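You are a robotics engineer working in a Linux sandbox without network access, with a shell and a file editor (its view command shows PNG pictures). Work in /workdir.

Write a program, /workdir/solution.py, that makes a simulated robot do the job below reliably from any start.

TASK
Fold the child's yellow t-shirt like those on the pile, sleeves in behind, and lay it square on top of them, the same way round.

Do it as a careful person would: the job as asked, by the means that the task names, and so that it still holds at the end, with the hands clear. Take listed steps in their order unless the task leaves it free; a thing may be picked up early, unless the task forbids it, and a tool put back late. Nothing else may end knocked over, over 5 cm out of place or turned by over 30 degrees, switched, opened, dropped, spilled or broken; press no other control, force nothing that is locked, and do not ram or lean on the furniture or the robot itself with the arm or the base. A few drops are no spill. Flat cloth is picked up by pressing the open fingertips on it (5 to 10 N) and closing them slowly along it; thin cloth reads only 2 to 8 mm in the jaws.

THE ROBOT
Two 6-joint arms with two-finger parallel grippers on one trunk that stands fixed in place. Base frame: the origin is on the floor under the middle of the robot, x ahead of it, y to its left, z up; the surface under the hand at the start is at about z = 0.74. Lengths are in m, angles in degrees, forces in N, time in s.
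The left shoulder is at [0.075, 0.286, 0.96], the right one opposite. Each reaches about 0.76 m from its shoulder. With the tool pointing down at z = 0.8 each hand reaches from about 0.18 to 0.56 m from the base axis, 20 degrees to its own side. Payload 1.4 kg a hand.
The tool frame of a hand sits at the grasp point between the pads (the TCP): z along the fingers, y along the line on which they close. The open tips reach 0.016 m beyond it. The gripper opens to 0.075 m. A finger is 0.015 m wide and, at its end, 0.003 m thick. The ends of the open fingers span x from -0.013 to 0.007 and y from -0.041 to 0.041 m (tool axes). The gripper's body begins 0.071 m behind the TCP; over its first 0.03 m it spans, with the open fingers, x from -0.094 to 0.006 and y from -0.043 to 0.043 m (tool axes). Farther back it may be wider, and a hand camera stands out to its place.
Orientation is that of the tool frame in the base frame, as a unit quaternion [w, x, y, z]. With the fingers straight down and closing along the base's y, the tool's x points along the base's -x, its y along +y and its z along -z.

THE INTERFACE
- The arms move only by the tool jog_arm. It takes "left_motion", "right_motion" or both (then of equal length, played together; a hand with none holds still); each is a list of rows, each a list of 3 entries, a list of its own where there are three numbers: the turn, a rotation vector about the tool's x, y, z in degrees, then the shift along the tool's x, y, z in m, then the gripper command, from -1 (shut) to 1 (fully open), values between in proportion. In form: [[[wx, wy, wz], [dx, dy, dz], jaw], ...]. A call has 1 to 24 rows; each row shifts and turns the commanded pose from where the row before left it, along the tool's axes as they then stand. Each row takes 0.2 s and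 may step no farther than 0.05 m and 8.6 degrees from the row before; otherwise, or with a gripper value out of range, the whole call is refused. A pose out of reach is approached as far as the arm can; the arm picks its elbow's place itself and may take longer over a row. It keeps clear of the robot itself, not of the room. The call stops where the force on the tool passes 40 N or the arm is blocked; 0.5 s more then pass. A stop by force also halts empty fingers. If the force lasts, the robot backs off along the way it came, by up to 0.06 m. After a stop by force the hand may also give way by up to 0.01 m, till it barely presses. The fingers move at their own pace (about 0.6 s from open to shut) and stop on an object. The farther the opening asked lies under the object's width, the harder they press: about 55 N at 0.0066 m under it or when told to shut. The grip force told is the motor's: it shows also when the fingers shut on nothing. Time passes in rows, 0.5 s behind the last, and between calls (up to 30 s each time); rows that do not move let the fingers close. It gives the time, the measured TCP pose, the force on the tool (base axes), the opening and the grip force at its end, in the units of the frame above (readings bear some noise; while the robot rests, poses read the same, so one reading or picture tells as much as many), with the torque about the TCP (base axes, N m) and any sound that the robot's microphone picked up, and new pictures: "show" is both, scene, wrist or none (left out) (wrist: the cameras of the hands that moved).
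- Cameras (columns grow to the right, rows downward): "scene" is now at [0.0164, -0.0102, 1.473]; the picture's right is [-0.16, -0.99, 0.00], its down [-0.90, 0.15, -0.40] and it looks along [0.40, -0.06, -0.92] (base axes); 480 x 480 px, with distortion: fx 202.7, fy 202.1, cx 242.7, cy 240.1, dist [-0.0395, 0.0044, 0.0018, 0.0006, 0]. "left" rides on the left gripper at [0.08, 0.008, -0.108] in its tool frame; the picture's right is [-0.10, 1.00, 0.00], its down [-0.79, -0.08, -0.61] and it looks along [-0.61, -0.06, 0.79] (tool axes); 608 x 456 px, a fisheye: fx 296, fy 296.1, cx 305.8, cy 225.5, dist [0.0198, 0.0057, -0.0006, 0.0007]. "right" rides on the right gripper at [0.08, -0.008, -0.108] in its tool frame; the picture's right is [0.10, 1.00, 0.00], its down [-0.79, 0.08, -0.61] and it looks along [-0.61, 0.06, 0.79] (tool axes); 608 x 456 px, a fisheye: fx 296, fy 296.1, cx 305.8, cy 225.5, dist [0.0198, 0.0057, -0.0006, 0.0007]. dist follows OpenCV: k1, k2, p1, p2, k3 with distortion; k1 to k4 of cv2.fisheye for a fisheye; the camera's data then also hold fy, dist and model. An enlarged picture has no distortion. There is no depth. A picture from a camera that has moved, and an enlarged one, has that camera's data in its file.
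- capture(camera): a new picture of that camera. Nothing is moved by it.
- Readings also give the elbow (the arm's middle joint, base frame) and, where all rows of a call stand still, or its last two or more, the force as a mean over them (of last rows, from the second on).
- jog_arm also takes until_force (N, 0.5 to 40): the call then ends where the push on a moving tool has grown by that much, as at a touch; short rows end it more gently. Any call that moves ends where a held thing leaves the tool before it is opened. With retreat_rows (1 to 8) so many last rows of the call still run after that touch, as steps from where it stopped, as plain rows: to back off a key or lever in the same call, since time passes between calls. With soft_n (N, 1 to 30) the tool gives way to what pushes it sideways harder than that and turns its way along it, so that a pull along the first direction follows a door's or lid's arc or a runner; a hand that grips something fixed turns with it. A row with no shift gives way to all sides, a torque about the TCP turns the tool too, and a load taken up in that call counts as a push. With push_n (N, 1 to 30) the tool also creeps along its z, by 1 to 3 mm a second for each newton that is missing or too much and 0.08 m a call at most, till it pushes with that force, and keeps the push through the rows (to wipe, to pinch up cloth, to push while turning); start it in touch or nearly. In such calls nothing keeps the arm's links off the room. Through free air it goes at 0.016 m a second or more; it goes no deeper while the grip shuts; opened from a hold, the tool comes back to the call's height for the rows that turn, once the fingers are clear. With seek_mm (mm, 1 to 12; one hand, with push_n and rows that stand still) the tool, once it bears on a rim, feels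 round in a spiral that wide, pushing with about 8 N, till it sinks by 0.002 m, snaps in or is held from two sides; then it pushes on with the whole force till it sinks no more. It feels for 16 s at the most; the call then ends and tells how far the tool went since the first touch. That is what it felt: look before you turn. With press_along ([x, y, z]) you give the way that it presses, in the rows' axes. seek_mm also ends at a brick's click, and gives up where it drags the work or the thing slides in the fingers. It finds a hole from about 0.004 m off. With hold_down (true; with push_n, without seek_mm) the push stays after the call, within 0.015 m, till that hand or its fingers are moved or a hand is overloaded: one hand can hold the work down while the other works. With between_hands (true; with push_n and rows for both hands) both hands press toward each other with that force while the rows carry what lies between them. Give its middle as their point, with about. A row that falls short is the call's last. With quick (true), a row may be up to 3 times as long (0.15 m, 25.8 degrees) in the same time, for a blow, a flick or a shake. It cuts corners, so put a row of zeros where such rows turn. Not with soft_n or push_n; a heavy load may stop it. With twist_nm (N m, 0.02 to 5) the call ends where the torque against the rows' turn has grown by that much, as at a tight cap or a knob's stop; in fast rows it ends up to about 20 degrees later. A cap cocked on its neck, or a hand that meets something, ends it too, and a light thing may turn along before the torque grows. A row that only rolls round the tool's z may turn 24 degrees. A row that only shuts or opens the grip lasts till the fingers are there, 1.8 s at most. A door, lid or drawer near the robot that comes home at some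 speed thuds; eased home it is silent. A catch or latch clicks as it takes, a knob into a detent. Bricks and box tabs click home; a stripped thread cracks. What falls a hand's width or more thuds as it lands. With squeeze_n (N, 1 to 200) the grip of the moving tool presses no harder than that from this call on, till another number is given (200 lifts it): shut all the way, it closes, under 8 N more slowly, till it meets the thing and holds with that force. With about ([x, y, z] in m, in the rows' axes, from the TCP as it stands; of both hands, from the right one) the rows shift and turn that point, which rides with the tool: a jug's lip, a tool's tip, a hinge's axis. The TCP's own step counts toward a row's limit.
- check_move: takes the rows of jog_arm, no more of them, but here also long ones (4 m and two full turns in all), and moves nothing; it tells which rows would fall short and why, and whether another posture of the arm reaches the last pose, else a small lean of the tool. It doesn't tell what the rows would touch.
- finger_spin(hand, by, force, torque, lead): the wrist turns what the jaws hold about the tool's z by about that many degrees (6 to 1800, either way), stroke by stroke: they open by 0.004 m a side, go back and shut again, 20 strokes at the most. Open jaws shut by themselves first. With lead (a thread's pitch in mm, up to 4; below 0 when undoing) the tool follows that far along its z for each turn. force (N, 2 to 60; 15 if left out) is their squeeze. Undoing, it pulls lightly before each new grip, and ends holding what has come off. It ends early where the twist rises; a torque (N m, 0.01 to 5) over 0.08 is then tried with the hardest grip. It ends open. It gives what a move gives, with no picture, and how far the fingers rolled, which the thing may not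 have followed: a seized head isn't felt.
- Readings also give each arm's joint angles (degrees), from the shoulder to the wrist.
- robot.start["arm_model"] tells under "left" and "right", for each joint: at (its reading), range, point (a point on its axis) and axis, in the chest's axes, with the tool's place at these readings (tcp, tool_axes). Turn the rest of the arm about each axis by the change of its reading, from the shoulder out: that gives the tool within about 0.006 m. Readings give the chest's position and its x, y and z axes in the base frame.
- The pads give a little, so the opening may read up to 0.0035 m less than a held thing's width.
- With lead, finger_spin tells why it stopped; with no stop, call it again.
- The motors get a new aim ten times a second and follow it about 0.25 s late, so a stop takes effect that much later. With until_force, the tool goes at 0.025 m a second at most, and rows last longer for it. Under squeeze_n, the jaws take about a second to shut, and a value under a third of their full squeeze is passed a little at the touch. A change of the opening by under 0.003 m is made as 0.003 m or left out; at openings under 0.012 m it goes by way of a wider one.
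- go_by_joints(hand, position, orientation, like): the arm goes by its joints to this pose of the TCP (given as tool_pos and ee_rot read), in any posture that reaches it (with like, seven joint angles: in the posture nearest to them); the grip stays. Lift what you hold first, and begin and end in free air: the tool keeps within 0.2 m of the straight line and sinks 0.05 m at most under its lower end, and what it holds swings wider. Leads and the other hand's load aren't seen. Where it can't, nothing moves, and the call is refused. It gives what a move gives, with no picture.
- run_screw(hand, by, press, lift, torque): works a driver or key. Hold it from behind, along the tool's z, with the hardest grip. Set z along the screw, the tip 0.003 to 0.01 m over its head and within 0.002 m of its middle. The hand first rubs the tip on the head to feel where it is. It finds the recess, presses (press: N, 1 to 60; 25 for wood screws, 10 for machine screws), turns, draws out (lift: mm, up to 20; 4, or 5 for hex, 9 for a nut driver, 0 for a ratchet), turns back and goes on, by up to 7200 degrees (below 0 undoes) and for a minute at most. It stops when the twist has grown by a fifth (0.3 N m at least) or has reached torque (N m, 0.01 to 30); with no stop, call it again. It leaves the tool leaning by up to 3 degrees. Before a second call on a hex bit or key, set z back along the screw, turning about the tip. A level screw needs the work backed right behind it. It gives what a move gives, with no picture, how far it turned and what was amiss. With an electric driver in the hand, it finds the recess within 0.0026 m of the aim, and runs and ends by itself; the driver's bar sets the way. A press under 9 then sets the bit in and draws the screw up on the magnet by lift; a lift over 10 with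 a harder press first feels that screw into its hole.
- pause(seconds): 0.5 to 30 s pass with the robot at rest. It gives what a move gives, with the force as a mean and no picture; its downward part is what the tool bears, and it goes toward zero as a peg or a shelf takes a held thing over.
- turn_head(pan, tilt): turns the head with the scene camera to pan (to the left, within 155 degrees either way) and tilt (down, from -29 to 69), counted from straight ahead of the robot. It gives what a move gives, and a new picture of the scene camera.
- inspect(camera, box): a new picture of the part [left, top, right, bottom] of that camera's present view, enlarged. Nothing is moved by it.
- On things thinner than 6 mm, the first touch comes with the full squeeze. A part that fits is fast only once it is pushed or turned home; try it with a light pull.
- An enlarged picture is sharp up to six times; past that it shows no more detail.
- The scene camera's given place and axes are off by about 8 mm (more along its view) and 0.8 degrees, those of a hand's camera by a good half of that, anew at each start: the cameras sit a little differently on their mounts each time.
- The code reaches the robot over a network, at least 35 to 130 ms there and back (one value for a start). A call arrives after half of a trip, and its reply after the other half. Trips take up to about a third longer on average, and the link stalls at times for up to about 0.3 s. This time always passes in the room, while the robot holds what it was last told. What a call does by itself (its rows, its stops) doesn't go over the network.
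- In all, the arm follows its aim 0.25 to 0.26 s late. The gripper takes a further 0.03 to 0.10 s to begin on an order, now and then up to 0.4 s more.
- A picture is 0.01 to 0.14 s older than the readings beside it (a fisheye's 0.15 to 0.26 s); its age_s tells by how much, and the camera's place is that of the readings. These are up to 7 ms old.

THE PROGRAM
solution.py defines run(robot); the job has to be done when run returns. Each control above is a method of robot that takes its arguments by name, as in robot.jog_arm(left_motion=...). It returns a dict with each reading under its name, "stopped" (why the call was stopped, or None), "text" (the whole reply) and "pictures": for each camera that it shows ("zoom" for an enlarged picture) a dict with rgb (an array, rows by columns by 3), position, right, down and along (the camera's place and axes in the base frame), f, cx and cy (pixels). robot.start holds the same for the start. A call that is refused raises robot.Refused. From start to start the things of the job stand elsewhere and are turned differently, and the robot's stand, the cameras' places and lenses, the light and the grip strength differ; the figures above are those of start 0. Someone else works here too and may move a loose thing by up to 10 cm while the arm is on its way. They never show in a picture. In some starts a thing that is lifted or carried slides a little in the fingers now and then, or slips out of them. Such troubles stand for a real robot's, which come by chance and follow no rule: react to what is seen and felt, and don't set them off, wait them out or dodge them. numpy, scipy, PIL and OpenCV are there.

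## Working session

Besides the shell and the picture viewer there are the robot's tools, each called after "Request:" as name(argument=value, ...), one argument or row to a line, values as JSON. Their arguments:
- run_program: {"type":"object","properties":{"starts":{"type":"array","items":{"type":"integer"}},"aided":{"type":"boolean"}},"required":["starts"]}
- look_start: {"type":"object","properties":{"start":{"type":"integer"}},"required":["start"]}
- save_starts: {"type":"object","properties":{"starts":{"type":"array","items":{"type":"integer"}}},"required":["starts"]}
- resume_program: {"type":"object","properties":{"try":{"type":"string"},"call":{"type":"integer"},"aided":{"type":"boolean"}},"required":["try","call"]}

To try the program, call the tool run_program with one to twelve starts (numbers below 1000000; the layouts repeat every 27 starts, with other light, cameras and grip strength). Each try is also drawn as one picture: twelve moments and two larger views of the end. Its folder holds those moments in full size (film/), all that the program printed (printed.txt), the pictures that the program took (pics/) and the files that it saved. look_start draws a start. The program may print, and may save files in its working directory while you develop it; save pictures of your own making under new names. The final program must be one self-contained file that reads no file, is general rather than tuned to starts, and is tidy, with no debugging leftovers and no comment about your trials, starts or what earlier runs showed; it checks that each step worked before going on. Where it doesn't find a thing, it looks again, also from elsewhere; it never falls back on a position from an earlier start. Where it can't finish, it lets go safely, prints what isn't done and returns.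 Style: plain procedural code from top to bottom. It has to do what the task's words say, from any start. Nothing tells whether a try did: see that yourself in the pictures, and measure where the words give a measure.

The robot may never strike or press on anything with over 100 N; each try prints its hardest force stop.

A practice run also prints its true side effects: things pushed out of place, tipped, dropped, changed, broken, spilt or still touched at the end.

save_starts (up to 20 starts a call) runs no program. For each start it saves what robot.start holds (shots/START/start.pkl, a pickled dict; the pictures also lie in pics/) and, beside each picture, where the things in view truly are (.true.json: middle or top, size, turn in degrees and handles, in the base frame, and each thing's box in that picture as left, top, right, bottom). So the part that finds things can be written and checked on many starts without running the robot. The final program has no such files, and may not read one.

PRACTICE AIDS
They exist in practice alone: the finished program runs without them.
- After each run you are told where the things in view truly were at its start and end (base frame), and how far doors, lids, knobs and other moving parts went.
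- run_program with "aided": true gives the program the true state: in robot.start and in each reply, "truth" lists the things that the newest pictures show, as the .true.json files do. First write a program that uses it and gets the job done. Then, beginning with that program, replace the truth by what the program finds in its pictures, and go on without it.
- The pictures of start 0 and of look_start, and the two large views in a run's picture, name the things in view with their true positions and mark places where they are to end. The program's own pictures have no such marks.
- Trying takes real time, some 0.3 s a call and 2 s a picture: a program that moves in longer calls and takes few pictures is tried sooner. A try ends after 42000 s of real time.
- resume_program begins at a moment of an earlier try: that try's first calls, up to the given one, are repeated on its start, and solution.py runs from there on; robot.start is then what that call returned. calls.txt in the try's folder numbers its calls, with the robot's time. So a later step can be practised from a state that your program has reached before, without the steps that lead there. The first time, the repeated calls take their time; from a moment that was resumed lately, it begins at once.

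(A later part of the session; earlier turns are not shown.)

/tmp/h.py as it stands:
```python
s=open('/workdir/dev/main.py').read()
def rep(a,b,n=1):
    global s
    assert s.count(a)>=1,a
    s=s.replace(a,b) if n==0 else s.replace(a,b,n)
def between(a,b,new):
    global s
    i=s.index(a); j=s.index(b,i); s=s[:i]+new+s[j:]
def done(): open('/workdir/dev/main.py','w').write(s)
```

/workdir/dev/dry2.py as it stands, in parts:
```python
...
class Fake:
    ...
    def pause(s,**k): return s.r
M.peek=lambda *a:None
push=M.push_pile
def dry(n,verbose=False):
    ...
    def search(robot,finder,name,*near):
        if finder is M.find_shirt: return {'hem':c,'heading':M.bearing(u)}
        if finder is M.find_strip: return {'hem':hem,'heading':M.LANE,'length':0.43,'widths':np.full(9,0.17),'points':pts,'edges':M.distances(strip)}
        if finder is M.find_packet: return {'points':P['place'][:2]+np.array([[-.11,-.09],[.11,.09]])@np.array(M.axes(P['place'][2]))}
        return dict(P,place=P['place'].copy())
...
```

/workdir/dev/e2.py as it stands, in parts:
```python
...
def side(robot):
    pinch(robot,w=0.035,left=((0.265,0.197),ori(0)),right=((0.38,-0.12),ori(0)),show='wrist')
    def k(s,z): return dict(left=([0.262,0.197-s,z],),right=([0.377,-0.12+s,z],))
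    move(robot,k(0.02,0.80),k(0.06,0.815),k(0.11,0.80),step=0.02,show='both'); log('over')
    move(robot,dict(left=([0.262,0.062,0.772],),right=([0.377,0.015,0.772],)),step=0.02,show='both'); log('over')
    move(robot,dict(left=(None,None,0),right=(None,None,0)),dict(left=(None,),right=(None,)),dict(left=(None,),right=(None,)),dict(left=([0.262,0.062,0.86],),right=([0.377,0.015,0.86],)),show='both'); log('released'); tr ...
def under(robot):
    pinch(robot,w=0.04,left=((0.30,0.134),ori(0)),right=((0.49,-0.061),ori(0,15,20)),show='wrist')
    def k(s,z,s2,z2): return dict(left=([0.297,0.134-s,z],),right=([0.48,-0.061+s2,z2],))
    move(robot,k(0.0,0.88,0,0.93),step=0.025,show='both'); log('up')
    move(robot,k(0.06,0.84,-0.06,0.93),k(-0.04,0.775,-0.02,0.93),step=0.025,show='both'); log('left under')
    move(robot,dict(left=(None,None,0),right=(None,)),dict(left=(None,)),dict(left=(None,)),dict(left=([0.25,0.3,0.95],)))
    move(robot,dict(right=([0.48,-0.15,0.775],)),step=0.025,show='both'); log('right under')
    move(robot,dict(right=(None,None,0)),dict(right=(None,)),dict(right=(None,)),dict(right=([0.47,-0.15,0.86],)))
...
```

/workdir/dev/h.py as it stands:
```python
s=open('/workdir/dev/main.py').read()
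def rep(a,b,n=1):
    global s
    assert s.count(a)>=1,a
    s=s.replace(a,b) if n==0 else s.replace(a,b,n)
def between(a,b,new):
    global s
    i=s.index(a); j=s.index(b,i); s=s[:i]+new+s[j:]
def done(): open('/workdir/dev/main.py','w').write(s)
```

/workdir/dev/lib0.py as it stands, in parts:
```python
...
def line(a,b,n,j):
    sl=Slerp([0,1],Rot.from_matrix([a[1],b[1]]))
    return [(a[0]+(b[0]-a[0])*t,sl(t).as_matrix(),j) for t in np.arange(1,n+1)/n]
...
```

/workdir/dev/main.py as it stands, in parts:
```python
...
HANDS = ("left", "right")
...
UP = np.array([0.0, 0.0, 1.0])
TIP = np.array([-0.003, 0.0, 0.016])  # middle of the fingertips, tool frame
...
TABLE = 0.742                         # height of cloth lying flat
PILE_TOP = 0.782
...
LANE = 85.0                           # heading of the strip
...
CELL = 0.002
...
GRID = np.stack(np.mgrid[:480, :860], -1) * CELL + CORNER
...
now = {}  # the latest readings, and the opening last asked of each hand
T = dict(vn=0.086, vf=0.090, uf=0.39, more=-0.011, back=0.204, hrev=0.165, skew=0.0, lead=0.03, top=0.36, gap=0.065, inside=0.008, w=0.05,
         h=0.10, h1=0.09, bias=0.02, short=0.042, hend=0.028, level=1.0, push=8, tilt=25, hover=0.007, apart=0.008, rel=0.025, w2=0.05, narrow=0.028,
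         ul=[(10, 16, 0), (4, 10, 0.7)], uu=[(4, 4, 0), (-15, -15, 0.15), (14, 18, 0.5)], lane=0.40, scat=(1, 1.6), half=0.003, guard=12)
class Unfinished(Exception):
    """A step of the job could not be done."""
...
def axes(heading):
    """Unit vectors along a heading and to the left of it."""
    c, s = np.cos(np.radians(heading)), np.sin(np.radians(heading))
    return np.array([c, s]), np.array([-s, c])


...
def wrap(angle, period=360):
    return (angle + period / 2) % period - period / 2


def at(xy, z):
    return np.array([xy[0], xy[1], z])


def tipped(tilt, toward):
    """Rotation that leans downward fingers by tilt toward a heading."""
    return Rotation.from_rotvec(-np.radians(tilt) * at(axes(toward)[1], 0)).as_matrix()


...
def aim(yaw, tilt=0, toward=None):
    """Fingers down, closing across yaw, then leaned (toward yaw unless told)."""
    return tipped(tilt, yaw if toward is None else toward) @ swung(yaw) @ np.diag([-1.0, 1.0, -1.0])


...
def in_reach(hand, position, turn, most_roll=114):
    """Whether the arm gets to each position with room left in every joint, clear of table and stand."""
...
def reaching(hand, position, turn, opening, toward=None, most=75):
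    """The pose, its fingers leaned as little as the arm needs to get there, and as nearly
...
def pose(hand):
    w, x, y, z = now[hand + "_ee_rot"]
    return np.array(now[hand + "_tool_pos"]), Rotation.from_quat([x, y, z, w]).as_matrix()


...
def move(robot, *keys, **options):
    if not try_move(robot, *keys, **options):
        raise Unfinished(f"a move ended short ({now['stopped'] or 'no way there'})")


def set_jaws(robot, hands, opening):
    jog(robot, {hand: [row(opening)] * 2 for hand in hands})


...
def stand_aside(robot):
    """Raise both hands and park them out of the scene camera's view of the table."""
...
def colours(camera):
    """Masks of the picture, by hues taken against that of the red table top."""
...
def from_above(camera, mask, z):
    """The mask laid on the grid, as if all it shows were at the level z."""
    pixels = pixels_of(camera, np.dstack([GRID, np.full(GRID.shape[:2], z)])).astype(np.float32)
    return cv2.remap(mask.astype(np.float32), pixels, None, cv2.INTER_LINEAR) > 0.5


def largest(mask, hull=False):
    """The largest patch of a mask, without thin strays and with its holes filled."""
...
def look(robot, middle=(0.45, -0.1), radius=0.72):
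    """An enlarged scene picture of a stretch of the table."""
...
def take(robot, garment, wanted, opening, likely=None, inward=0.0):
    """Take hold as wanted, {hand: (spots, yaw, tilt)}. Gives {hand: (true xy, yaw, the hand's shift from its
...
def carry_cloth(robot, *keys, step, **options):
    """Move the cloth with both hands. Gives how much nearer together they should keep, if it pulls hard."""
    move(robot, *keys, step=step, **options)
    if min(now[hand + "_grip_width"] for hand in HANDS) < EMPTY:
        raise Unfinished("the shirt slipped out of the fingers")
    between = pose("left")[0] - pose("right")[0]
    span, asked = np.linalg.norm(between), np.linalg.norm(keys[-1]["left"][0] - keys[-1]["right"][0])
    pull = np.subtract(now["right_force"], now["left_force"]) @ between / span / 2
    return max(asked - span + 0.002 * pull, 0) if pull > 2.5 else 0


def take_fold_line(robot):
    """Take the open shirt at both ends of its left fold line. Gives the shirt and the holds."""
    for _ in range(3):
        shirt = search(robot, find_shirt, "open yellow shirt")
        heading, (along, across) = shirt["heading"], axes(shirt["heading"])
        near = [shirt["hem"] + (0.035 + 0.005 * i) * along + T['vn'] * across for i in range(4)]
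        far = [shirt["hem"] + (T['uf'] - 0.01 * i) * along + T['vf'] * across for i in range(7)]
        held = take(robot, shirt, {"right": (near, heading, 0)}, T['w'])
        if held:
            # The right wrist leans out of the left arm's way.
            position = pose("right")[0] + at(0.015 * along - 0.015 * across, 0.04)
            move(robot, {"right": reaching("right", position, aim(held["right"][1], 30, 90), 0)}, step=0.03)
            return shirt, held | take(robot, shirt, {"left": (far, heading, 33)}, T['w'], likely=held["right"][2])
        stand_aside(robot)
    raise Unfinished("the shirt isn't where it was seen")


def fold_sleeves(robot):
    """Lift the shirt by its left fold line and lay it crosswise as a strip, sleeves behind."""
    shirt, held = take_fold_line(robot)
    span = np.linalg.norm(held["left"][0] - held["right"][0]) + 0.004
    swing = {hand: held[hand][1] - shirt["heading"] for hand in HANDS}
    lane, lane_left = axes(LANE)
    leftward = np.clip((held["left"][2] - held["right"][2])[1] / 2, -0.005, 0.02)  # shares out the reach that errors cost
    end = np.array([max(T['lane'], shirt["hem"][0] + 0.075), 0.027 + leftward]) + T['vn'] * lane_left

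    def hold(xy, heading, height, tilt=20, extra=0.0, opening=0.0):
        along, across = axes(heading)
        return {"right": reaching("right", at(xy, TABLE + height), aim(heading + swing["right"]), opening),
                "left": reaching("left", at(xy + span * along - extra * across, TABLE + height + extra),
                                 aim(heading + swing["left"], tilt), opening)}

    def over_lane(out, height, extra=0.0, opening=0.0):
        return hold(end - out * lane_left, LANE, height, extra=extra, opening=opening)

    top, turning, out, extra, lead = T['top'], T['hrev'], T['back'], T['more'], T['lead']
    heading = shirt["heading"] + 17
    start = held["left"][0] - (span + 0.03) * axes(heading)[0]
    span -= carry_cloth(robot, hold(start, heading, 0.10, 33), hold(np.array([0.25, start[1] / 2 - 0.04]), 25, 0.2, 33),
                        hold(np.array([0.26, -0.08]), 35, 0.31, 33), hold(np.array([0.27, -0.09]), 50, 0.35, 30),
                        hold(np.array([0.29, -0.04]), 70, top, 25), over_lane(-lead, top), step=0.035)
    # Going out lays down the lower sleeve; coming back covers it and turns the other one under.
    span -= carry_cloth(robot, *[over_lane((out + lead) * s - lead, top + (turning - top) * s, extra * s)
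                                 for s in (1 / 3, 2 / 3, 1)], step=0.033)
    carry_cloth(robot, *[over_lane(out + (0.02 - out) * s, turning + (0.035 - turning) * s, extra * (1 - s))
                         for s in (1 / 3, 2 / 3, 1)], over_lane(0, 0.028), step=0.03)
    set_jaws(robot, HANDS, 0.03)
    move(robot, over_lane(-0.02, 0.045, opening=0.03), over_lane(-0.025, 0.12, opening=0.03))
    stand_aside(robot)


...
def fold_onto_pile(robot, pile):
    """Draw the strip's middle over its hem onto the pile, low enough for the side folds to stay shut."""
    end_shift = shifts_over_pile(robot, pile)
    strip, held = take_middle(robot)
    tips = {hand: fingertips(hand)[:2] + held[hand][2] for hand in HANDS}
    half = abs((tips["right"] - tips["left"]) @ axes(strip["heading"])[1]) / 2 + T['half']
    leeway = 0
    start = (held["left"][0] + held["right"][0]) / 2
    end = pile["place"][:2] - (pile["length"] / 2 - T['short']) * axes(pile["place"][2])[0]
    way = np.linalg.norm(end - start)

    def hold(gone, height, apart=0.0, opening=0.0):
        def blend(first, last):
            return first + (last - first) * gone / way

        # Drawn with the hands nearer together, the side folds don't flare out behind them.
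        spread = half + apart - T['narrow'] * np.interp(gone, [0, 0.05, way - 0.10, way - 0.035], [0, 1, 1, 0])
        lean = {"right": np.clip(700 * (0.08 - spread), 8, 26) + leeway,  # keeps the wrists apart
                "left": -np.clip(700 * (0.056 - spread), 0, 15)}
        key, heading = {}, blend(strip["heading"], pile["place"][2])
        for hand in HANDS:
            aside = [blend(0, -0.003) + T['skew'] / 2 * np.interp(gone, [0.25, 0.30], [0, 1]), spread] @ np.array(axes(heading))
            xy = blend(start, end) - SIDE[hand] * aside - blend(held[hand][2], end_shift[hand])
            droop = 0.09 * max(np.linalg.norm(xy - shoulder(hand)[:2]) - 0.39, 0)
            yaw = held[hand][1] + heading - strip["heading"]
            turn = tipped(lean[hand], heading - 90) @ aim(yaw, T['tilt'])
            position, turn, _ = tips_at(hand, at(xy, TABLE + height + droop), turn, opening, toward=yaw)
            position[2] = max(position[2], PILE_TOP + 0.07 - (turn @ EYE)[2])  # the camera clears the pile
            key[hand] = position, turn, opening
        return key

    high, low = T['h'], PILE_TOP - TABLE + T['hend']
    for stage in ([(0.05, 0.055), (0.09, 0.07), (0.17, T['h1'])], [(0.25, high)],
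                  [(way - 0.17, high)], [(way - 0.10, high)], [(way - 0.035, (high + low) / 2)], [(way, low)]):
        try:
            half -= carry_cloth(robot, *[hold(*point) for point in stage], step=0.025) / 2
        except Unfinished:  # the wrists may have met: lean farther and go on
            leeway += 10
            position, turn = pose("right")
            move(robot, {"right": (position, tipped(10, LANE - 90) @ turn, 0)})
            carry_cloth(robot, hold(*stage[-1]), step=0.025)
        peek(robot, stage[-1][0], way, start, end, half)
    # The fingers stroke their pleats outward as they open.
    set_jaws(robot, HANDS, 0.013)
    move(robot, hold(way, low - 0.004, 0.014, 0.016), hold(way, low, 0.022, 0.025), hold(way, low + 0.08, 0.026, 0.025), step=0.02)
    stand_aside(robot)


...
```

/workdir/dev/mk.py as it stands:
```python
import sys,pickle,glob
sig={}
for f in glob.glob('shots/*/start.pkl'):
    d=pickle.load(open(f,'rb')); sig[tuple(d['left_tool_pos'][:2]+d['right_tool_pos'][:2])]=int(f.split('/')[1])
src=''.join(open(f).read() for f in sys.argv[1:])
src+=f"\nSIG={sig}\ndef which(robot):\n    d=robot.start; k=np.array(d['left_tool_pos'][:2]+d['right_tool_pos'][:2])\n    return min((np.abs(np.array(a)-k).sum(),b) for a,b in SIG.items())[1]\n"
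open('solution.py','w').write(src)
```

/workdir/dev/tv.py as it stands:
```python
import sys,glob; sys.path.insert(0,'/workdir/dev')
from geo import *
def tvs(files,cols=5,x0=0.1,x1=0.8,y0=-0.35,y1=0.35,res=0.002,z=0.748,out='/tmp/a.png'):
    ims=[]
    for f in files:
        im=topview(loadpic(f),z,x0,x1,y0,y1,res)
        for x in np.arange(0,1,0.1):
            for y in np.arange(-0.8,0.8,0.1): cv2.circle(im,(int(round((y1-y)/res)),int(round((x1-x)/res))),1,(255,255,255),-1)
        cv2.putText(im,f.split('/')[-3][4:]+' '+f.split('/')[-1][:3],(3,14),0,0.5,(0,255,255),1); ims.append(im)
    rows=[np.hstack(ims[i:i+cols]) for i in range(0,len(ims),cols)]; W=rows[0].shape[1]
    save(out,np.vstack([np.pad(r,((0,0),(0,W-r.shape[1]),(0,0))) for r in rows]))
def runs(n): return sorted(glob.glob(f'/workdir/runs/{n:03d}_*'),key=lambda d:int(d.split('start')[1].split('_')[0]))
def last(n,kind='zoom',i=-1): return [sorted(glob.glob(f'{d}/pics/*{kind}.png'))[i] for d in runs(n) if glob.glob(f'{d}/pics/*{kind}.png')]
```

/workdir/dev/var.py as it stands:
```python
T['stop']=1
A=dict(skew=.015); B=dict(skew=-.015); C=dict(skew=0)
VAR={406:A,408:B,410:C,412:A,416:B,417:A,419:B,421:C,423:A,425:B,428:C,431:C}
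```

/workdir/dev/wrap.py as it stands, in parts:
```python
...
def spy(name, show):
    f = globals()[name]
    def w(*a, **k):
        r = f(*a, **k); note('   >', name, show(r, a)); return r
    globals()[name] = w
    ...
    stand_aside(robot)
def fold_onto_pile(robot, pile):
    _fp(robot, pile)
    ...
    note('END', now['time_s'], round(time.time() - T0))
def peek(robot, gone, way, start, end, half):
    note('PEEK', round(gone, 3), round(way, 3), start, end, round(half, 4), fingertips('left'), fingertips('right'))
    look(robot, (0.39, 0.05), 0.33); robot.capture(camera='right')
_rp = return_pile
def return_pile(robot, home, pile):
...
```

```bash
cd /workdir/dev; python3 pl.py 42 i | cut -c1-420
```

```text
== 406 home  [0.351, -0.402, -4.041 pushes 4 0
  rw(4,-0)@90/-7/7.8+0t+0 [-6. 7. -1] [-0.9 2.3 -1.9] [0.96 0 ] short -> [ 0.336 -0.336 41.05 ] E [-11. -5.] 4.6
  r(-15,36)@0/-5/4.8+4t+0 [-4. 1. 3] [ 0.9 1.2 -1.4] [0.95 0 ] -> [ 0.358 -0.279 66.171] E [12. 10.] 6.5
  rw(4,-0)@0/-3/8.5-1t+0 [-7. 2. 0] [ 1.7 1.6 -1.8] [0.93 0 ] -> [ 0.371 -0.201 93.676] E [-5. -0.] 8.6
  rw(4,-0)@0/5/1.2+1t+0 [-8. 0. 1] [ 1.2 2.3 -1.9] [0.95 0 ] -> [ 0.372 -0.187 91.106] E [2. 0.] 1.5
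== 408 home  [0.344, -0.445, 3.099 pushes 6 0
  rw(4,-0)@90/3/18.0+0t+0 [-4. 12. -7] [ 1.7 -0.1 0.4] [0.98 0 ] short -> [ 0.391 -0.275 -35.524] E [-2. 5.] -1.2
  rw(14,-0)@90/-7/12.3+1t+0 [-7. 12. -6] [ 0.7 1.5 -0.5] [0.97 0 ] -> [ 0.406 -0.165 28.579] E [-11. -5.] 4.1
  rw(4,-0)@270/-5/5.3+5t+0 [-2. 2. -2] [-0.2 1.4 0.2] [0.95 0 ] -> [ 0.438 -0.203 46.819] E [-2. 0.] -0.2
  rw(-15,1)@90/-7/7.1+6t+2 [-11. 2. -5] [ 0.8 0.5 -0.3] [0.99 0 ] -> [ 0.362 -0.175 89.775] E [12. 1.] 8.3
  rw(4,-0)@0/5/1.5+1t+0 [-4. 4. -5] [ 0.3 1 -0.4] [0.99 0 ] -> [ 0.368 -0.156 80.654] E [ 5. -3.] -3.8
  rw(4,-0)@180/-5/1.2-1t+0 [-2. 3. -6] [1 1.1 0 ] [1. 0] -> [ 0.368 -0.171 85.365] E [ 3. -2.] 0.4
== 410 home  [0.445, -0.391, 24.202 pushes 3 0
  rw(-15,0)@90/-4/12.3+0t+0 [ 7. -1. -6] [-0.8 -1.9 -0.3] [0.98 0 ] -> [ 0.354 -0.303 68.735] E [6. 2.] 7.8
  rw(4,-0)@0/-1/9.9-2t+0 [ 9. -1. -8] [-1.3 -0.4 -0.6] [0.96 0 ] -> [ 0.38 -0.212 83.281] E [-5. -4.] 3.9
  rw(4,-0)@0/-2/3.8-0t+2 [ 8. 1. -8] [-1.5 -1.3 -0.5] [0.97 0 ] -> [ 0.381 -0.178 90.815] E [-4. -1.] 1.5
== 412 home  [0.387, -0.47, 0.986 pushes 5 0
  rw(4,-0)@90/6/7.1+0t+0 [6. 4. 5] [ 4.5 -1.1 1.1] [0.95 0 ] short -> [ 0.406 -0.396 -33.46 ] E [5. 5.] -2.8
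  rw(4,-0)@90/-7/17.0-2t+0 [ 9. 13. 2] [0.6 3 0.4] [0.92 0 ] -> [ 0.386 -0.246 57.333] E [-12. -10.] 2.9
  rw(4,-0)@0/-5/8.5+3t+0 [4. 6. 7] [2 1.1 1.1] [0.92 0 ] -> [ 0.408 -0.164 79.613] E [ -0. -12.] -10.1
  rw(-15,0)@90/-7/1.8+3t+2 [ 3. -3. 8] [-0.6 3.2 0.7] [0.99 0 ] -> [ 0.38 -0.164 93.149] E [10. 1.] 4.2
  rw(4,-0)@180/5/1.2-1t+0 [ 3. -5. 10] [0.1 0.4 0.8] [1. 0] -> [ 0.379 -0.183 84.164] E [7. 1.] -5.0
== 416 home  [0.403, -0.564, 20.4 pushes 4 0
  rw(-15,0)@90/5/14.1+0t+0 [-8. 18. 8] [ 1.7 -1.9 1.9] [0.97 0 ] short short -> [ 0.428 -0.44 -34.323] E [ -6. -13.] -4.2
  rw(4,-0)@90/-7/20.1+2t+0 [ 1. 14. 5] [ 0.3 1.3 -0.1] [0.91 0 ] -> [ 0.371 -0.262 69.255] E [ 4. -10.] 3.0
  rw(4,-0)@0/-4/7.8+0t+0 [ 2. 11. 10] [1.2 0.2 0.6] [0.97 0 ] -> [ 0.366 -0.189 91.531] E [-4. 11.] 2.1
  rw(4,-0)@0/5/1.8+2t+0 [-3. 11. 10] [ 1.2 -1.4 0.8] [0.97 0 ] -> [ 0.369 -0.176 81.88 ] E [-5. 0.] -3.1
== 417 home  [0.309, -0.53, -14.388 pushes 10 0
  rw(-15,0)@90/1/21.2+0t+0 [-2. -0. -6] [1.4 3.6 0.9] [0.96 0 ] short -> [ 0.388 -0.339 -29.727] E [-4. 1.] 0.5
  rw(4,-0)@90/-7/10.7+2t+0 [-1. 0. -6] [-2.2 5.5 0.8] [0.95 0 ] -> [ 0.392 -0.241 30.177] E [-7. -4.] 3.9
  rw(4,-0)@180/-5/4.8+5t+0 [ -3. -26. 3] [-1.3 1.4 0.6] [0.98 0 ] -> [ 0.354 -0.278 47.866] E [ 5. -10.] -1.1
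  r(4,20)@0/-4/4.3+2t+0 [-3. -6. 1] [-0.5 1.7 2.5] [0.92 0 ] -> [ 0.377 -0.237 62.823] E [ 4. -0.] 3.0
  rw(4,-0)@0/-5/5.9+1t+0 [-5. -7. -3] [-0.6 2.4 1.9] [0.94 0 ] -> [ 0.382 -0.186 80.659] E [-7. 1.] -5.4
  rw(4,0)@0/-5/1.2+3t-3 [ -5. -10. -3] [-1 2.6 1.5] [0.96 0 ] -> [ 0.379 -0.167 89.604] E [6. 4.] 4.9
  rw(-15,1)@90/-7/1.8+1t+2 [ -5. -21. 1] [-1.9 2.3 0.7] [0.98 0 ] -> [ 0.356 -0.166 95.499] E [ 4. -4.] -3.5
  rw(4,0)@180/-4/7.8-1t-1 [ 8. -31. 5] [-0.3 1.3 0.4] [0.98 0 ] -> [ 0.386 -0.223 114.431] E [-13. -1.] -3.0
  rw(4,-0)@180/4/1.8+5t+0 [ 3. -33. 8] [1.4 1.7 0.8] [0.96 0 ] -> [ 0.388 -0.232 110.987] E [-9. 1.] 1.6
  rw(4,-0)@0/5/5.3+8t+0 [-4. -7. -1] [-1 3.7 1 ] [0.99 0 ] -> [ 0.387 -0.176 84.32 ] E [3. 0.] -5.7
== 419 home  [0.433, -0.304, 3.366 pushes 4 0
  rw(4,-0)@90/-7/11.5+0t+0 [ 8. -5. -2] [-4.3 -1.2 -0.8] [0.95 0 ] -> [ 0.377 -0.204 66.552] E [ -2. -13.] 5.1
  rw(4,-0)@0/-5/2.9+1t+0 [ 8. -13. 1] [-0.9 -0.2 -1.1] [0.99 0 ] -> [ 0.376 -0.169 80.128] E [5. 7.] 2.5
  rw(4,-0)@180/-2/1.8-1t+0 [ 4. 2. -1] [ 1.5 0.9 -0.9] [1. 0] -> [ 0.381 -0.2 82.702] E [12. 7.] -0.4
  rw(4,-0)@0/-4/2.5-6t+1 [ 9. -12. -1] [-0.6 -0.6 -1.1] [0.95 0 ] -> [ 0.382 -0.172 91.756] E [ 2. -1.] 2.2
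== 421 home  [0.436, -0.525, -3.868 pushes 3 0
  rw(-15,0)@90/0/16.0+0t+0 [ 1. 16. -8] [1.1 2.1 1.4] [0.96 0 ] short -> [ 0.444 -0.362 -3.786] E [4. 3.] 0.1
  rw(4,-0)@90/-7/13.2-1t+0 [-2. 13. -8] [-0.9 2.4 1.3] [0.97 0 ] -> [ 0.389 -0.242 62.939] E [ -3. -16.] 2.0
  rw(4,-0)@0/-5/7.8-0t+0 [-2. 8. -6] [-0.2 2 1.7] [0.94 0 ] -> [ 0.385 -0.167 91.538] E [-1. 9.] 0.2
== 423 home  [0.521, -0.524, -20.851 pushes 4 0
  r(-15,-19)@90/-6/10.7+0t+0 [-5. 4. -6] [0.9 1.3 1.9] [0.93 0 ] short -> [ 0.51 -0.42 29.913] E [2. 2.] 5.0
  rw(-15,0)@90/5/9.9-1t+0 [-8. 2. 6] [3.2 0.3 1.7] [0.99 0 ] -> [ 0.496 -0.327 -6.596] E [-3. -4.] -1.1
  rw(-15,0)@90/-7/19.0+1t+0 [-5. 4. 1] [1.3 1.4 0.8] [0.96 0 ] -> [ 0.387 -0.223 92.494] E [-8. 17.] 4.3
  rw(4,-0)@0/2/3.3+4t+0 [-1. 4. 9] [2.5 0 0.9] [0.96 0 ] -> [ 0.39 -0.189 87.971] E [ 0. -3.] -0.8
== 425 home  [0.373, -0.469, -6.009 pushes 5 0
  rw(4,-0)@90/-7/9.2+0t+0 [17. 12. -1] [1 1.7 2.2] [0.93 0 ] short short -> [ 0.341 -0.396 29.976] E [-7. 6.] -12.3
  r(4,-38)@270/-3/2.1+3t+0 [ 14. -16. 9] [-2.3 3 1.3] [0.78 0 ] -> [ 0.369 -0.42 34.185] E [14. 9.] -0.6
  r(-15,19)@0/-5/8.5-3t+0 [25. 3. 2] [5 2.3 2.2] [0.92 0 ] -> [ 0.407 -0.345 66.091] E [0. 5.] -1.1
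  rw(4,-0)@0/-2/14.1-3t+0 [18. 5. 2] [3 2.3 2 ] [0.9 0 ] -> [ 0.424 -0.22 99.137] E [-13. 3.] 9.5
  rw(4,-0)@0/5/1.8+2t+0 [12. -1. -0] [1.5 2.6 2.4] [0.96 0 ] -> [ 0.426 -0.198 92.382] E [ 3. -1.] 0.3
== 428 home  [0.381, -0.275, 10.353 pushes 4 0
  r(4,-38)@270/-6/7.1+0t+0 [ 12. -30. 9] [-1.4 1.1 -1.7] [0.86 0 ] short -> [ 0.425 -0.34 49.38 ] E [10. 4.] 6.3
  rw(4,-0)@0/-6/11.5-4t+0 [32. -1. 7] [4.2 2.8 0.8] [0.91 0 ] -> [ 0.454 -0.238 94.352] E [ -9. -13.] -1.0
  rw(-15,0)@90/0/2.1-0t+0 [ 15. -15. 9] [1 7.2 0.3] [0.99 0 ] -> [ 0.429 -0.244 98.035] E [4. 5.] 3.7
  rw(4,-0)@0/5/1.2-2t+0 [21. -7. 5] [3.1 2.2 0.7] [0.97 0 ] -> [ 0.427 -0.227 96.751] E [5. 2.] 2.9
== 431 home  [0.463, -0.47, -25.42 pushes 6 0
  rw(-15,0)@90/-6/21.2+0t+0 [-4. -2. -7] [-1.8 2.1 4.2] [0.95 0 ] -> [ 0.391 -0.296 71.673] E [-0. 4.] 7.8
  rw(4,-0)@0/-4/9.2+0t+0 [ 1. -6. -1] [-1.2 1.7 3.9] [0.94 0 ] -> [ 0.381 -0.202 105.199] E [4. 8.] 8.2
  rw(4,-0)@0/5/3.8-1t+0 [-1. -7. 0] [-1.1 0.5 3.7] [1. 0] -> [ 0.38 -0.159 99.681] E [5. 2.] 9.1
  rw(4,-0)@180/2/3.3-4t+0 [-1. -5. 0] [ 1.4 -0.5 3.8] [0.97 0 ] -> [ 0.381 -0.196 93.937] E [3. 1.] -0.2
  rw(4,-0)@0/5/2.1-5t+5 [-1. -7. 0] [-1 0.8 3.3] [0.98 0 ] -> [ 0.388 -0.177 82.978] E [-2. -4.] -3.9
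  rw(4,-0)@90/-2/1.2-4t+5 [ 4. -8. 2] [0.6 0.2 4.2] [0.98 0 ] -> [ 0.373 -0.175 83.955] E [ 3. -0.] -0.7
```

```bash
cd /workdir; python3 - <<'E'
exec(open('/workdir/dev/h.py').read())
rep("short=0.042","short=0.045, gain=(0.7, 0.8), side=0.006")
rep(", skew=0.0","")
rep("    return max(asked - span + 0.002 * pull, 0) if pull > 2.5 else 0","    return max(asked - span, 0) + 0.004 * (pull - 1.5) if pull > 2 else 0")
between("def take_fold_line(robot):","def fold_sleeves(robot):",'''def take_fold_line(robot):
    """Take the open shirt at both ends of its left fold line. Gives the shirt and the holds."""
    for _ in range(3):
        shirt = search(robot, find_shirt, "open yellow shirt")
        heading, (along, across) = shirt["heading"], axes(shirt["heading"])
        near = [shirt["hem"] + (0.035 + 0.005 * i) * along + T['vn'] * across for i in range(4)]
        held = take(robot, shirt, {"right": (near, heading, 0)}, T['w'])
        if held:
            break
        stand_aside(robot)
    else:
        raise Unfinished("the shirt isn't where it was seen")
    # A shirt that lies too far for the left hand is drawn nearer, in line with its middle so that it doesn't turn.
    far, turn = shirt["hem"] + T['uf'] * along + T['vf'] * across, aim(heading, 41)
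    draws = np.outer(np.arange(0, 0.075, 0.01), axes(heading + 156)[0])
    draw = next((d for d in draws if in_reach("left", at(far + d, TABLE) - turn @ TIP, turn)), draws[-1])
    shirt["edges"] = np.roll(shirt["edges"], np.round(draw / CELL).astype(int), (0, 1))
    held["right"] = (held["right"][0] + draw, *held["right"][1:])
    # The right wrist leans out of the left arm's way.
    position, turn = pose("right")[0] + at(draw, 0.04), aim(held["right"][1], 30, 90)
    drawn = [{"right": reaching("right", position - 0.015 * UP, pose("right")[1], 0)}] * bool(draw.any())
    move(robot, *drawn, {"right": reaching("right", position + at(0.015 * (along - across), 0), turn, 0)}, step=0.03)
    spots = [far + draw - 0.01 * i * along for i in range(7)]
    return shirt, held | take(robot, shirt, {"left": (spots, heading, 33)}, T['w'], likely=held["right"][2])


''')
between("    # Going out lays down the lower sleeve;","    set_jaws(robot, HANDS, 0.03)\n    move(robot, over_lane(-0.02",'''    # Going out lays down the lower sleeve; coming back covers it and turns the other one under.
    span -= carry_cloth(robot, *[over_lane((out + lead) * s - lead, top + (turning - top) * s, extra * s)
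                                 for s in (1 / 3, 2 / 3, 1)], step=0.033)
    for shares in ((0.25, 0.5), (0.75, 1)):
        keys = [over_lane(out + (0.02 - out) * s, turning + (0.035 - turning) * s, extra * (1 - s)) for s in shares]
        span -= carry_cloth(robot, *keys, *[over_lane(0, 0.028)] * (1 in shares), step=0.03)
''')
rep("def fold_onto_pile(robot, pile):",'''def trailing(robot, pile, level):
    """How far to the left of the pile's middle line the shoulders of the drawn shirt trail."""
    camera = look(robot, pile["place"][:2] + 0.1 * axes(pile["place"][2])[0], 0.3)
    points = GRID[largest(from_above(camera, colours(camera)["yellow"], level))] - pile["place"][:2]
    if len(points) * CELL**2 < 0.01:
        return 0
    along, across = np.array(axes(pile["place"][2])) @ points.T
    far, near = np.percentile(across[np.abs(along - np.percentile(along, 99.5) + 0.048) < 0.022], [1, 99])
    return near - max(near - far, 0.172) / 2  # the left arm may hide the far edge


def fold_onto_pile(robot, pile):''')
rep("    leeway = 0\n","    leeway = lead = 0\n")
rep("""    end = pile["place"][:2] - (pile["length"] / 2 - T['short']) * axes(pile["place"][2])[0]""","""    end = pile["place"][:2] + [T['short'] - pile["length"] / 2, T['side']] @ np.array(axes(pile["place"][2]))""")
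rep("[0, 0.05, way - 0.10, way - 0.035]","[0, 0.05, way - 0.105, way - 0.045]")
rep("blend(0, -0.003) + T['skew'] / 2 * np.interp(gone, [0.25, 0.30], [0, 1])","blend(0, -0.003) + lead / 2")
between("    for stage in ([(0.05, 0.055)","    # The fingers stroke their pleats",'''    stages = ([(0.05, 0.055), (0.09, 0.07), (0.17, T['h1']), (0.25, high)], [(way - 0.17, high), (way - 0.105, high)],
              [(way - 0.075, high - 0.005), (way - 0.045, high - 0.012)], [(way - 0.022, low + 0.01), (way, low)])
    for number, stage in enumerate(stages):
        # The hand that leads draws the shoulders over to its side.
        if number == 2:
            lead = np.clip(T['gain'][0] * (trailing(robot, pile, PILE_TOP + 0.003) - 0.012), -0.02, 0.02)
        elif number == 3:
            lead = np.clip(lead + T['gain'][1] * (trailing(robot, pile, PILE_TOP + 0.013) - 0.003), -0.028, 0.028)
        try:
            half -= carry_cloth(robot, *[hold(*point) for point in stage], step=0.025) / 2
        except Unfinished:  # the wrists may have met: lean farther and go on
            leeway += 10
            position, turn = pose("right")
            move(robot, {"right": (position, tipped(10, LANE - 90) @ turn, 0)})
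            carry_cloth(robot, hold(*stage[-1]), step=0.025)
''')
done()
s=open('/workdir/dev/wrap.py').read()
i=s.index('def peek('); j=s.index('_rp = return_pile')
s=s[:i]+"spy('trailing', lambda r, a: round(r, 4))\nspy('carry_cloth', lambda r, a: round(r, 4))\n"+s[j:]
open('/workdir/dev/wrap.py','w').write(s)
E
sed -i 's/^M.peek=lambda \*a:None/M.trailing=lambda *a:RNG.uniform(-0.03,0.04)/' dev/dry2.py
sed -i "s/return {'hem':c,'heading':M.bearing(u)}/return {'hem':c,'heading':M.bearing(u),'edges':np.zeros((480,860))}/" dev/dry2.py
timeout 550 python3 dev/dry2.py 10 15 17 18 23 -e | cut -c1-200 | tail -24
```

```text
Done: the shirt is folded and lies square on the pile.
10 [ 0.55 -0.33] -21 t 261 bad 15  8
      29 push_pile/pp right [ 0.652 -0.453  0.756] [-24.  90.  15.  45.  55.  16.] 0.516
      30 push_pile/pp right [ 0.653 -0.454  0.734] [-24.  92.  14.  51.  57.  16.] 0.543
      31 push_pile/pp right [ 0.649 -0.451  0.736] [-24.  93.  14.  45.  56.  16.] 0.521
      95 stand_aside/slide_pile right [ 0.412 -0.072  0.88 ] [ 42.  56.  50.  89. 100. -62.] 0.491
Done: the shirt is folded and lies square on the pile.
15 [ 0.38 -0.51] -7 t 241 bad 1  7
      73 push_pile/pp right [ 0.293 -0.228  0.744] [ -7.  29. 144.  17.  66. 120.] 0.216
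Done: the shirt is folded and lies square on the pile.
17 [ 0.53 -0.51] 8 t 284 bad 3  9
      92 push_pile/pp right [ 0.286 -0.247  0.744] [-13.  27. 148.  14.  66. 121.] 0.200
      93 push_pile/pp right [ 0.289 -0.252  0.75 ] [-16.  25. 153.   6.  64. 120.] 0.180
Done: the shirt is folded and lies square on the pile.
18 [ 0.53 -0.52] -20 t 265 bad 0  8
Done: the shirt is folded and lies square on the pile.
23 [ 0.37 -0.26] 10 t 214 bad 0  6
```

```bash
cd /workdir; echo "VAR={}" > dev/var.py; cp dev/main.py dev/main_043.py; python3 dev/mk.py dev/main.py dev/var.py dev/wrap.py; python3 -c "import solution"
```

```text
(no output)
```

Request:
run_program(
  starts=[406,408,415,418,419,420,421,422,423,424,428,430],
)

```text
start 406: the program ran to its end; ended at 388 s after 182 calls; force stops 0; side effects: none; picture: runs/043_start406/film.png
truly, at the start (base frame, m): yellow t-shirt middle [0.452, 0.035, 0.742], its own corners (two of the hem, then the upper outer ends) [[0.225, 0.208, 0.742], [0.216, -0.125, 0.742], [0.559, -0.22, 0.743], [0.574, 0.284, 0.743]], the middle of its top edge [0.655, 0.029, 0.742], 100% lying open; folded teal t-shirt middle [0.369, -0.397, 0.771], turned -93.0 degrees; folded white t-shirt middle [0.379, -0.397, 0.75], turned -96.0 degrees
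truly, at the end (base frame, m): yellow t-shirt middle [0.373, -0.398, 0.794], its own corners (two of the hem, then the upper outer ends) [[0.48, -0.333, 0.791], [0.495, -0.402, 0.787], [0.391, -0.32, 0.79], [0.396, -0.458, 0.799]], the middle of its top edge [0.472, -0.374, 0.788], 25% lying open; folded teal t-shirt middle [0.377, -0.404, 0.771], turned -80.0 degrees; folded white t-shirt middle [0.382, -0.4, 0.75], turned -84.0 degrees
Done: the shirt is folded and lies square on the pile.

start 408: the program ran to its end; ended at 559 s after 267 calls; force stops 0; side effects: none; picture: runs/043_start408/film.png
truly, at the start (base frame, m): yellow t-shirt middle [0.488, -0.017, 0.742], its own corners (two of the hem, then the upper outer ends) [[0.255, 0.147, 0.742], [0.258, -0.186, 0.742], [0.605, -0.268, 0.743], [0.6, 0.237, 0.743]], the middle of its top edge [0.691, -0.015, 0.742], 100% lying open; folded teal t-shirt middle [0.354, -0.462, 0.771], turned -87.0 degrees; folded white t-shirt middle [0.365, -0.457, 0.75], turned -90.0 degrees
truly, at the end (base frame, m): yellow t-shirt middle [0.316, -0.456, 0.794], its own corners (two of the hem, then the upper outer ends) [[0.401, -0.382, 0.787], [0.425, -0.44, 0.789], [0.38, -0.402, 0.788], [0.336, -0.513, 0.816]], the middle of its top edge [0.424, -0.468, 0.794], 27% lying open; folded teal t-shirt middle [0.311, -0.478, 0.771], turned -87.0 degrees; folded white t-shirt middle [0.321, -0.472, 0.75], turned -88.0 degrees
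Not done: the shirt is on the pile, but an edge is 2.9 cm off.

start 415: the program ran to its end; ended at 394 s after 183 calls; force stops 0; side effects: none; picture: runs/043_start415/film.png
truly, at the start (base frame, m): yellow t-shirt middle [0.556, 0.097, 0.742], its own corners (two of the hem, then the upper outer ends) [[0.318, 0.254, 0.742], [0.332, -0.078, 0.742], [0.681, -0.15, 0.743], [0.66, 0.354, 0.742]], the middle of its top edge [0.759, 0.106, 0.742], 100% lying open
truly, at the end (base frame, m): yellow t-shirt middle [0.528, -0.319, 0.793], its own corners (two of the hem, then the upper outer ends) [[0.66, -0.358, 0.785], [0.593, -0.425, 0.791], [0.586, -0.276, 0.79], [0.516, -0.372, 0.804]], the middle of its top edge [0.619, -0.362, 0.792], 29% lying open
Done: the shirt is folded and lies square on the pile.

start 418: the program ran to its end; ended at 138 s after 63 calls; force stops 0; side effects: tee pile was pushed out of place; picture: runs/043_start418/film.png
truly, at the start (base frame, m): yellow t-shirt middle [0.511, -0.014, 0.742], its own corners (two of the hem, then the upper outer ends) [[0.284, 0.158, 0.742], [0.275, -0.174, 0.742], [0.618, -0.269, 0.742], [0.632, 0.235, 0.743]], the middle of its top edge [0.714, -0.02, 0.742], 100% lying open; folded teal t-shirt middle [0.418, -0.441, 0.771], turned -101.0 degrees; folded white t-shirt middle [0.428, -0.443, 0.75], turned -104.0 degrees
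truly, at the end (base frame, m): yellow t-shirt middle [0.388, 0.233, 0.749], its own corners (two of the hem, then the upper outer ends) [[0.332, 0.009, 0.742], [0.365, 0.052, 0.744], [0.324, 0.328, 0.741], [0.47, 0.33, 0.749]], the middle of its top edge [0.415, 0.426, 0.742], 45% lying open
Not done: the shirt isn't halved and on the pile, and the pile may be out of its place (the pile doesn't come to its place).

start 419: the program ran to its end; ended at 335 s after 159 calls; force stops 0; side effects: none; picture: runs/043_start419/film.png
truly, at the start (base frame, m): yellow t-shirt middle [0.443, 0.071, 0.742], its own corners (two of the hem, then the upper outer ends) [[0.217, 0.244, 0.742], [0.207, -0.089, 0.742], [0.55, -0.185, 0.743], [0.565, 0.319, 0.743]], the middle of its top edge [0.646, 0.065, 0.742], 100% lying open; folded teal t-shirt middle [0.434, -0.3, 0.771], turned -87.0 degrees; folded white t-shirt middle [0.445, -0.294, 0.75], turned -90.0 degrees
truly, at the end (base frame, m): yellow t-shirt middle [0.446, -0.297, 0.795], its own corners (two of the hem, then the upper outer ends) [[0.542, -0.228, 0.788], [0.559, -0.317, 0.788], [0.475, -0.261, 0.789], [0.491, -0.353, 0.799]], the middle of its top edge [0.55, -0.272, 0.788], 26% lying open
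Done: the shirt is folded and lies square on the pile.

start 420: the program ran to its end; ended at 355 s after 160 calls; force stops 0; side effects: none; picture: runs/043_start420/film.png
truly, at the start (base frame, m): yellow t-shirt middle [0.489, -0.133, 0.742], its own corners (two of the hem, then the upper outer ends) [[0.259, 0.035, 0.742], [0.256, -0.298, 0.742], [0.602, -0.386, 0.743], [0.606, 0.118, 0.743]], the middle of its top edge [0.692, -0.134, 0.742], 100% lying open; folded teal t-shirt middle [0.378, -0.508, 0.771], turned -97.0 degrees; folded white t-shirt middle [0.388, -0.512, 0.75], turned -100.0 degrees
truly, at the end (base frame, m): yellow t-shirt middle [0.378, -0.491, 0.795], its own corners (two of the hem, then the upper outer ends) [[0.492, -0.481, 0.789], [0.472, -0.546, 0.792], [0.428, -0.42, 0.783], [0.382, -0.54, 0.794]], the middle of its top edge [0.483, -0.495, 0.793], 26% lying open; folded teal t-shirt middle [0.38, -0.501, 0.771], turned -99.0 degrees; folded white t-shirt middle [0.387, -0.505, 0.75], turned -102.0 degrees
Done: the shirt is folded and lies square on the pile.

start 421: the program ran to its end; ended at 432 s after 195 calls; force stops 0; side effects: none; picture: runs/043_start421/film.png
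truly, at the start (base frame, m): yellow t-shirt middle [0.496, -0.105, 0.742], its own corners (two of the hem, then the upper outer ends) [[0.265, 0.063, 0.742], [0.264, -0.27, 0.742], [0.609, -0.358, 0.743], [0.612, 0.147, 0.743]], the middle of its top edge [0.699, -0.106, 0.742], 100% lying open; folded teal t-shirt middle [0.443, -0.538, 0.771], turned -94.0 degrees; folded white t-shirt middle [0.453, -0.539, 0.75], turned -97.0 degrees
truly, at the end (base frame, m): yellow t-shirt middle [0.415, -0.517, 0.794], its own corners (two of the hem, then the upper outer ends) [[0.495, -0.451, 0.792], [0.506, -0.507, 0.789], [0.455, -0.454, 0.791], [0.455, -0.585, 0.799]], the middle of its top edge [0.529, -0.512, 0.778], 27% lying open; folded teal t-shirt middle [0.414, -0.534, 0.771], turned -87.0 degrees; folded white t-shirt middle [0.424, -0.527, 0.75], turned -88.0 degrees
Not done: the shirt is on the pile, but an edge is 2.5 cm off.

start 422: the program ran to its end; ended at 371 s after 174 calls; force stops 0; side effects: none; picture: runs/043_start422/film.png
truly, at the start (base frame, m): yellow t-shirt middle [0.509, -0.107, 0.742], its own corners (two of the hem, then the upper outer ends) [[0.292, 0.078, 0.742], [0.265, -0.254, 0.742], [0.603, -0.367, 0.743], [0.644, 0.136, 0.743]], the middle of its top edge [0.711, -0.123, 0.742], 100% lying open; folded teal t-shirt middle [0.529, -0.51, 0.771], turned -82.0 degrees; folded white t-shirt middle [0.54, -0.5, 0.75], turned -84.0 degrees
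truly, at the end (base frame, m): yellow t-shirt middle [0.502, -0.499, 0.795], its own corners (two of the hem, then the upper outer ends) [[0.591, -0.42, 0.791], [0.628, -0.529, 0.784], [0.53, -0.434, 0.792], [0.525, -0.552, 0.797]], the middle of its top edge [0.607, -0.489, 0.789], 27% lying open; folded teal t-shirt middle [0.504, -0.501, 0.771], turned -80.0 degrees
Done: the shirt is folded and lies square on the pile.

start 423: the program ran to its end; ended at 420 s after 199 calls; force stops 0; side effects: none; picture: runs/043_start423/film.png
truly, at the start (base frame, m): yellow t-shirt middle [0.512, -0.112, 0.742], its own corners (two of the hem, then the upper outer ends) [[0.287, 0.063, 0.742], [0.275, -0.27, 0.742], [0.617, -0.369, 0.743], [0.636, 0.136, 0.743]], the middle of its top edge [0.715, -0.12, 0.742], 100% lying open
truly, at the end (base frame, m): yellow t-shirt middle [0.499, -0.499, 0.795], its own corners (two of the hem, then the upper outer ends) [[0.61, -0.519, 0.796], [0.591, -0.552, 0.793], [0.539, -0.439, 0.786], [0.517, -0.558, 0.799]], the middle of its top edge [0.604, -0.519, 0.8], 27% lying open; folded teal t-shirt middle [0.506, -0.504, 0.771], turned -103.0 degrees
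Done: the shirt is folded and lies square on the pile.

start 424: the program ran to its end; ended at 320 s after 146 calls; force stops 0; side effects: none; picture: runs/043_start424/film.png
truly, at the start (base frame, m): yellow t-shirt middle [0.477, 0.081, 0.742], its own corners (two of the hem, then the upper outer ends) [[0.243, 0.244, 0.742], [0.248, -0.089, 0.742], [0.595, -0.17, 0.743], [0.588, 0.335, 0.743]], the middle of its top edge [0.68, 0.084, 0.742], 100% lying open; folded teal t-shirt middle [0.538, -0.354, 0.771], turned -66.0 degrees
truly, at the end (base frame, m): yellow t-shirt middle [0.514, -0.351, 0.793], its own corners (two of the hem, then the upper outer ends) [[0.569, -0.203, 0.778], [0.633, -0.364, 0.792], [0.539, -0.29, 0.787], [0.546, -0.394, 0.798]], the middle of its top edge [0.61, -0.312, 0.788], 29% lying open
Done: the shirt is folded and lies square on the pile.

start 428: the program ran to its end; ended at 424 s after 214 calls; force stops 0; side effects: none; picture: runs/043_start428/film.png
truly, at the start (base frame, m): yellow t-shirt middle [0.484, 0.096, 0.742], its own corners (two of the hem, then the upper outer ends) [[0.258, 0.27, 0.742], [0.247, -0.062, 0.742], [0.59, -0.16, 0.743], [0.607, 0.344, 0.743]], the middle of its top edge [0.687, 0.089, 0.742], 100% lying open; folded teal t-shirt middle [0.366, -0.262, 0.771], turned -80.0 degrees; folded white t-shirt middle [0.377, -0.25, 0.75], turned -83.0 degrees
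truly, at the end (base frame, m): yellow t-shirt middle [0.34, -0.273, 0.791], its own corners (two of the hem, then the upper outer ends) [[0.432, -0.223, 0.787], [0.423, -0.361, 0.742], [0.389, -0.228, 0.793], [0.39, -0.341, 0.793]], the middle of its top edge [0.446, -0.264, 0.786], 29% lying open; folded teal t-shirt middle [0.347, -0.261, 0.771], turned -82.0 degrees; folded white t-shirt middle [0.358, -0.251, 0.75], turned -81.0 degrees
Done: the shirt is folded and lies square on the pile.

start 430: the program ran to its end; ended at 444 s after 208 calls; force stops 0; side effects: none; picture: runs/043_start430/film.png
truly, at the start (base frame, m): yellow t-shirt middle [0.449, 0.034, 0.742], its own corners (two of the hem, then the upper outer ends) [[0.224, 0.209, 0.742], [0.211, -0.124, 0.742], [0.554, -0.223, 0.743], [0.573, 0.281, 0.743]], the middle of its top edge [0.652, 0.026, 0.742], 100% lying open; folded teal t-shirt middle [0.377, -0.387, 0.771], turned -113.0 degrees; folded white t-shirt middle [0.386, -0.383, 0.75], turned -115.0 degrees
truly, at the end (base frame, m): yellow t-shirt middle [0.364, -0.363, 0.796], its own corners (two of the hem, then the upper outer ends) [[0.472, -0.392, 0.795], [0.455, -0.45, 0.786], [0.392, -0.313, 0.791], [0.37, -0.425, 0.795]], the middle of its top edge [0.465, -0.398, 0.797], 25% lying open; folded teal t-shirt middle [0.373, -0.362, 0.771], turned -117.0 degrees; folded white t-shirt middle [0.375, -0.36, 0.75], turned -119.0 degrees
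Done: the shirt is folded and lies square on the pile.
```

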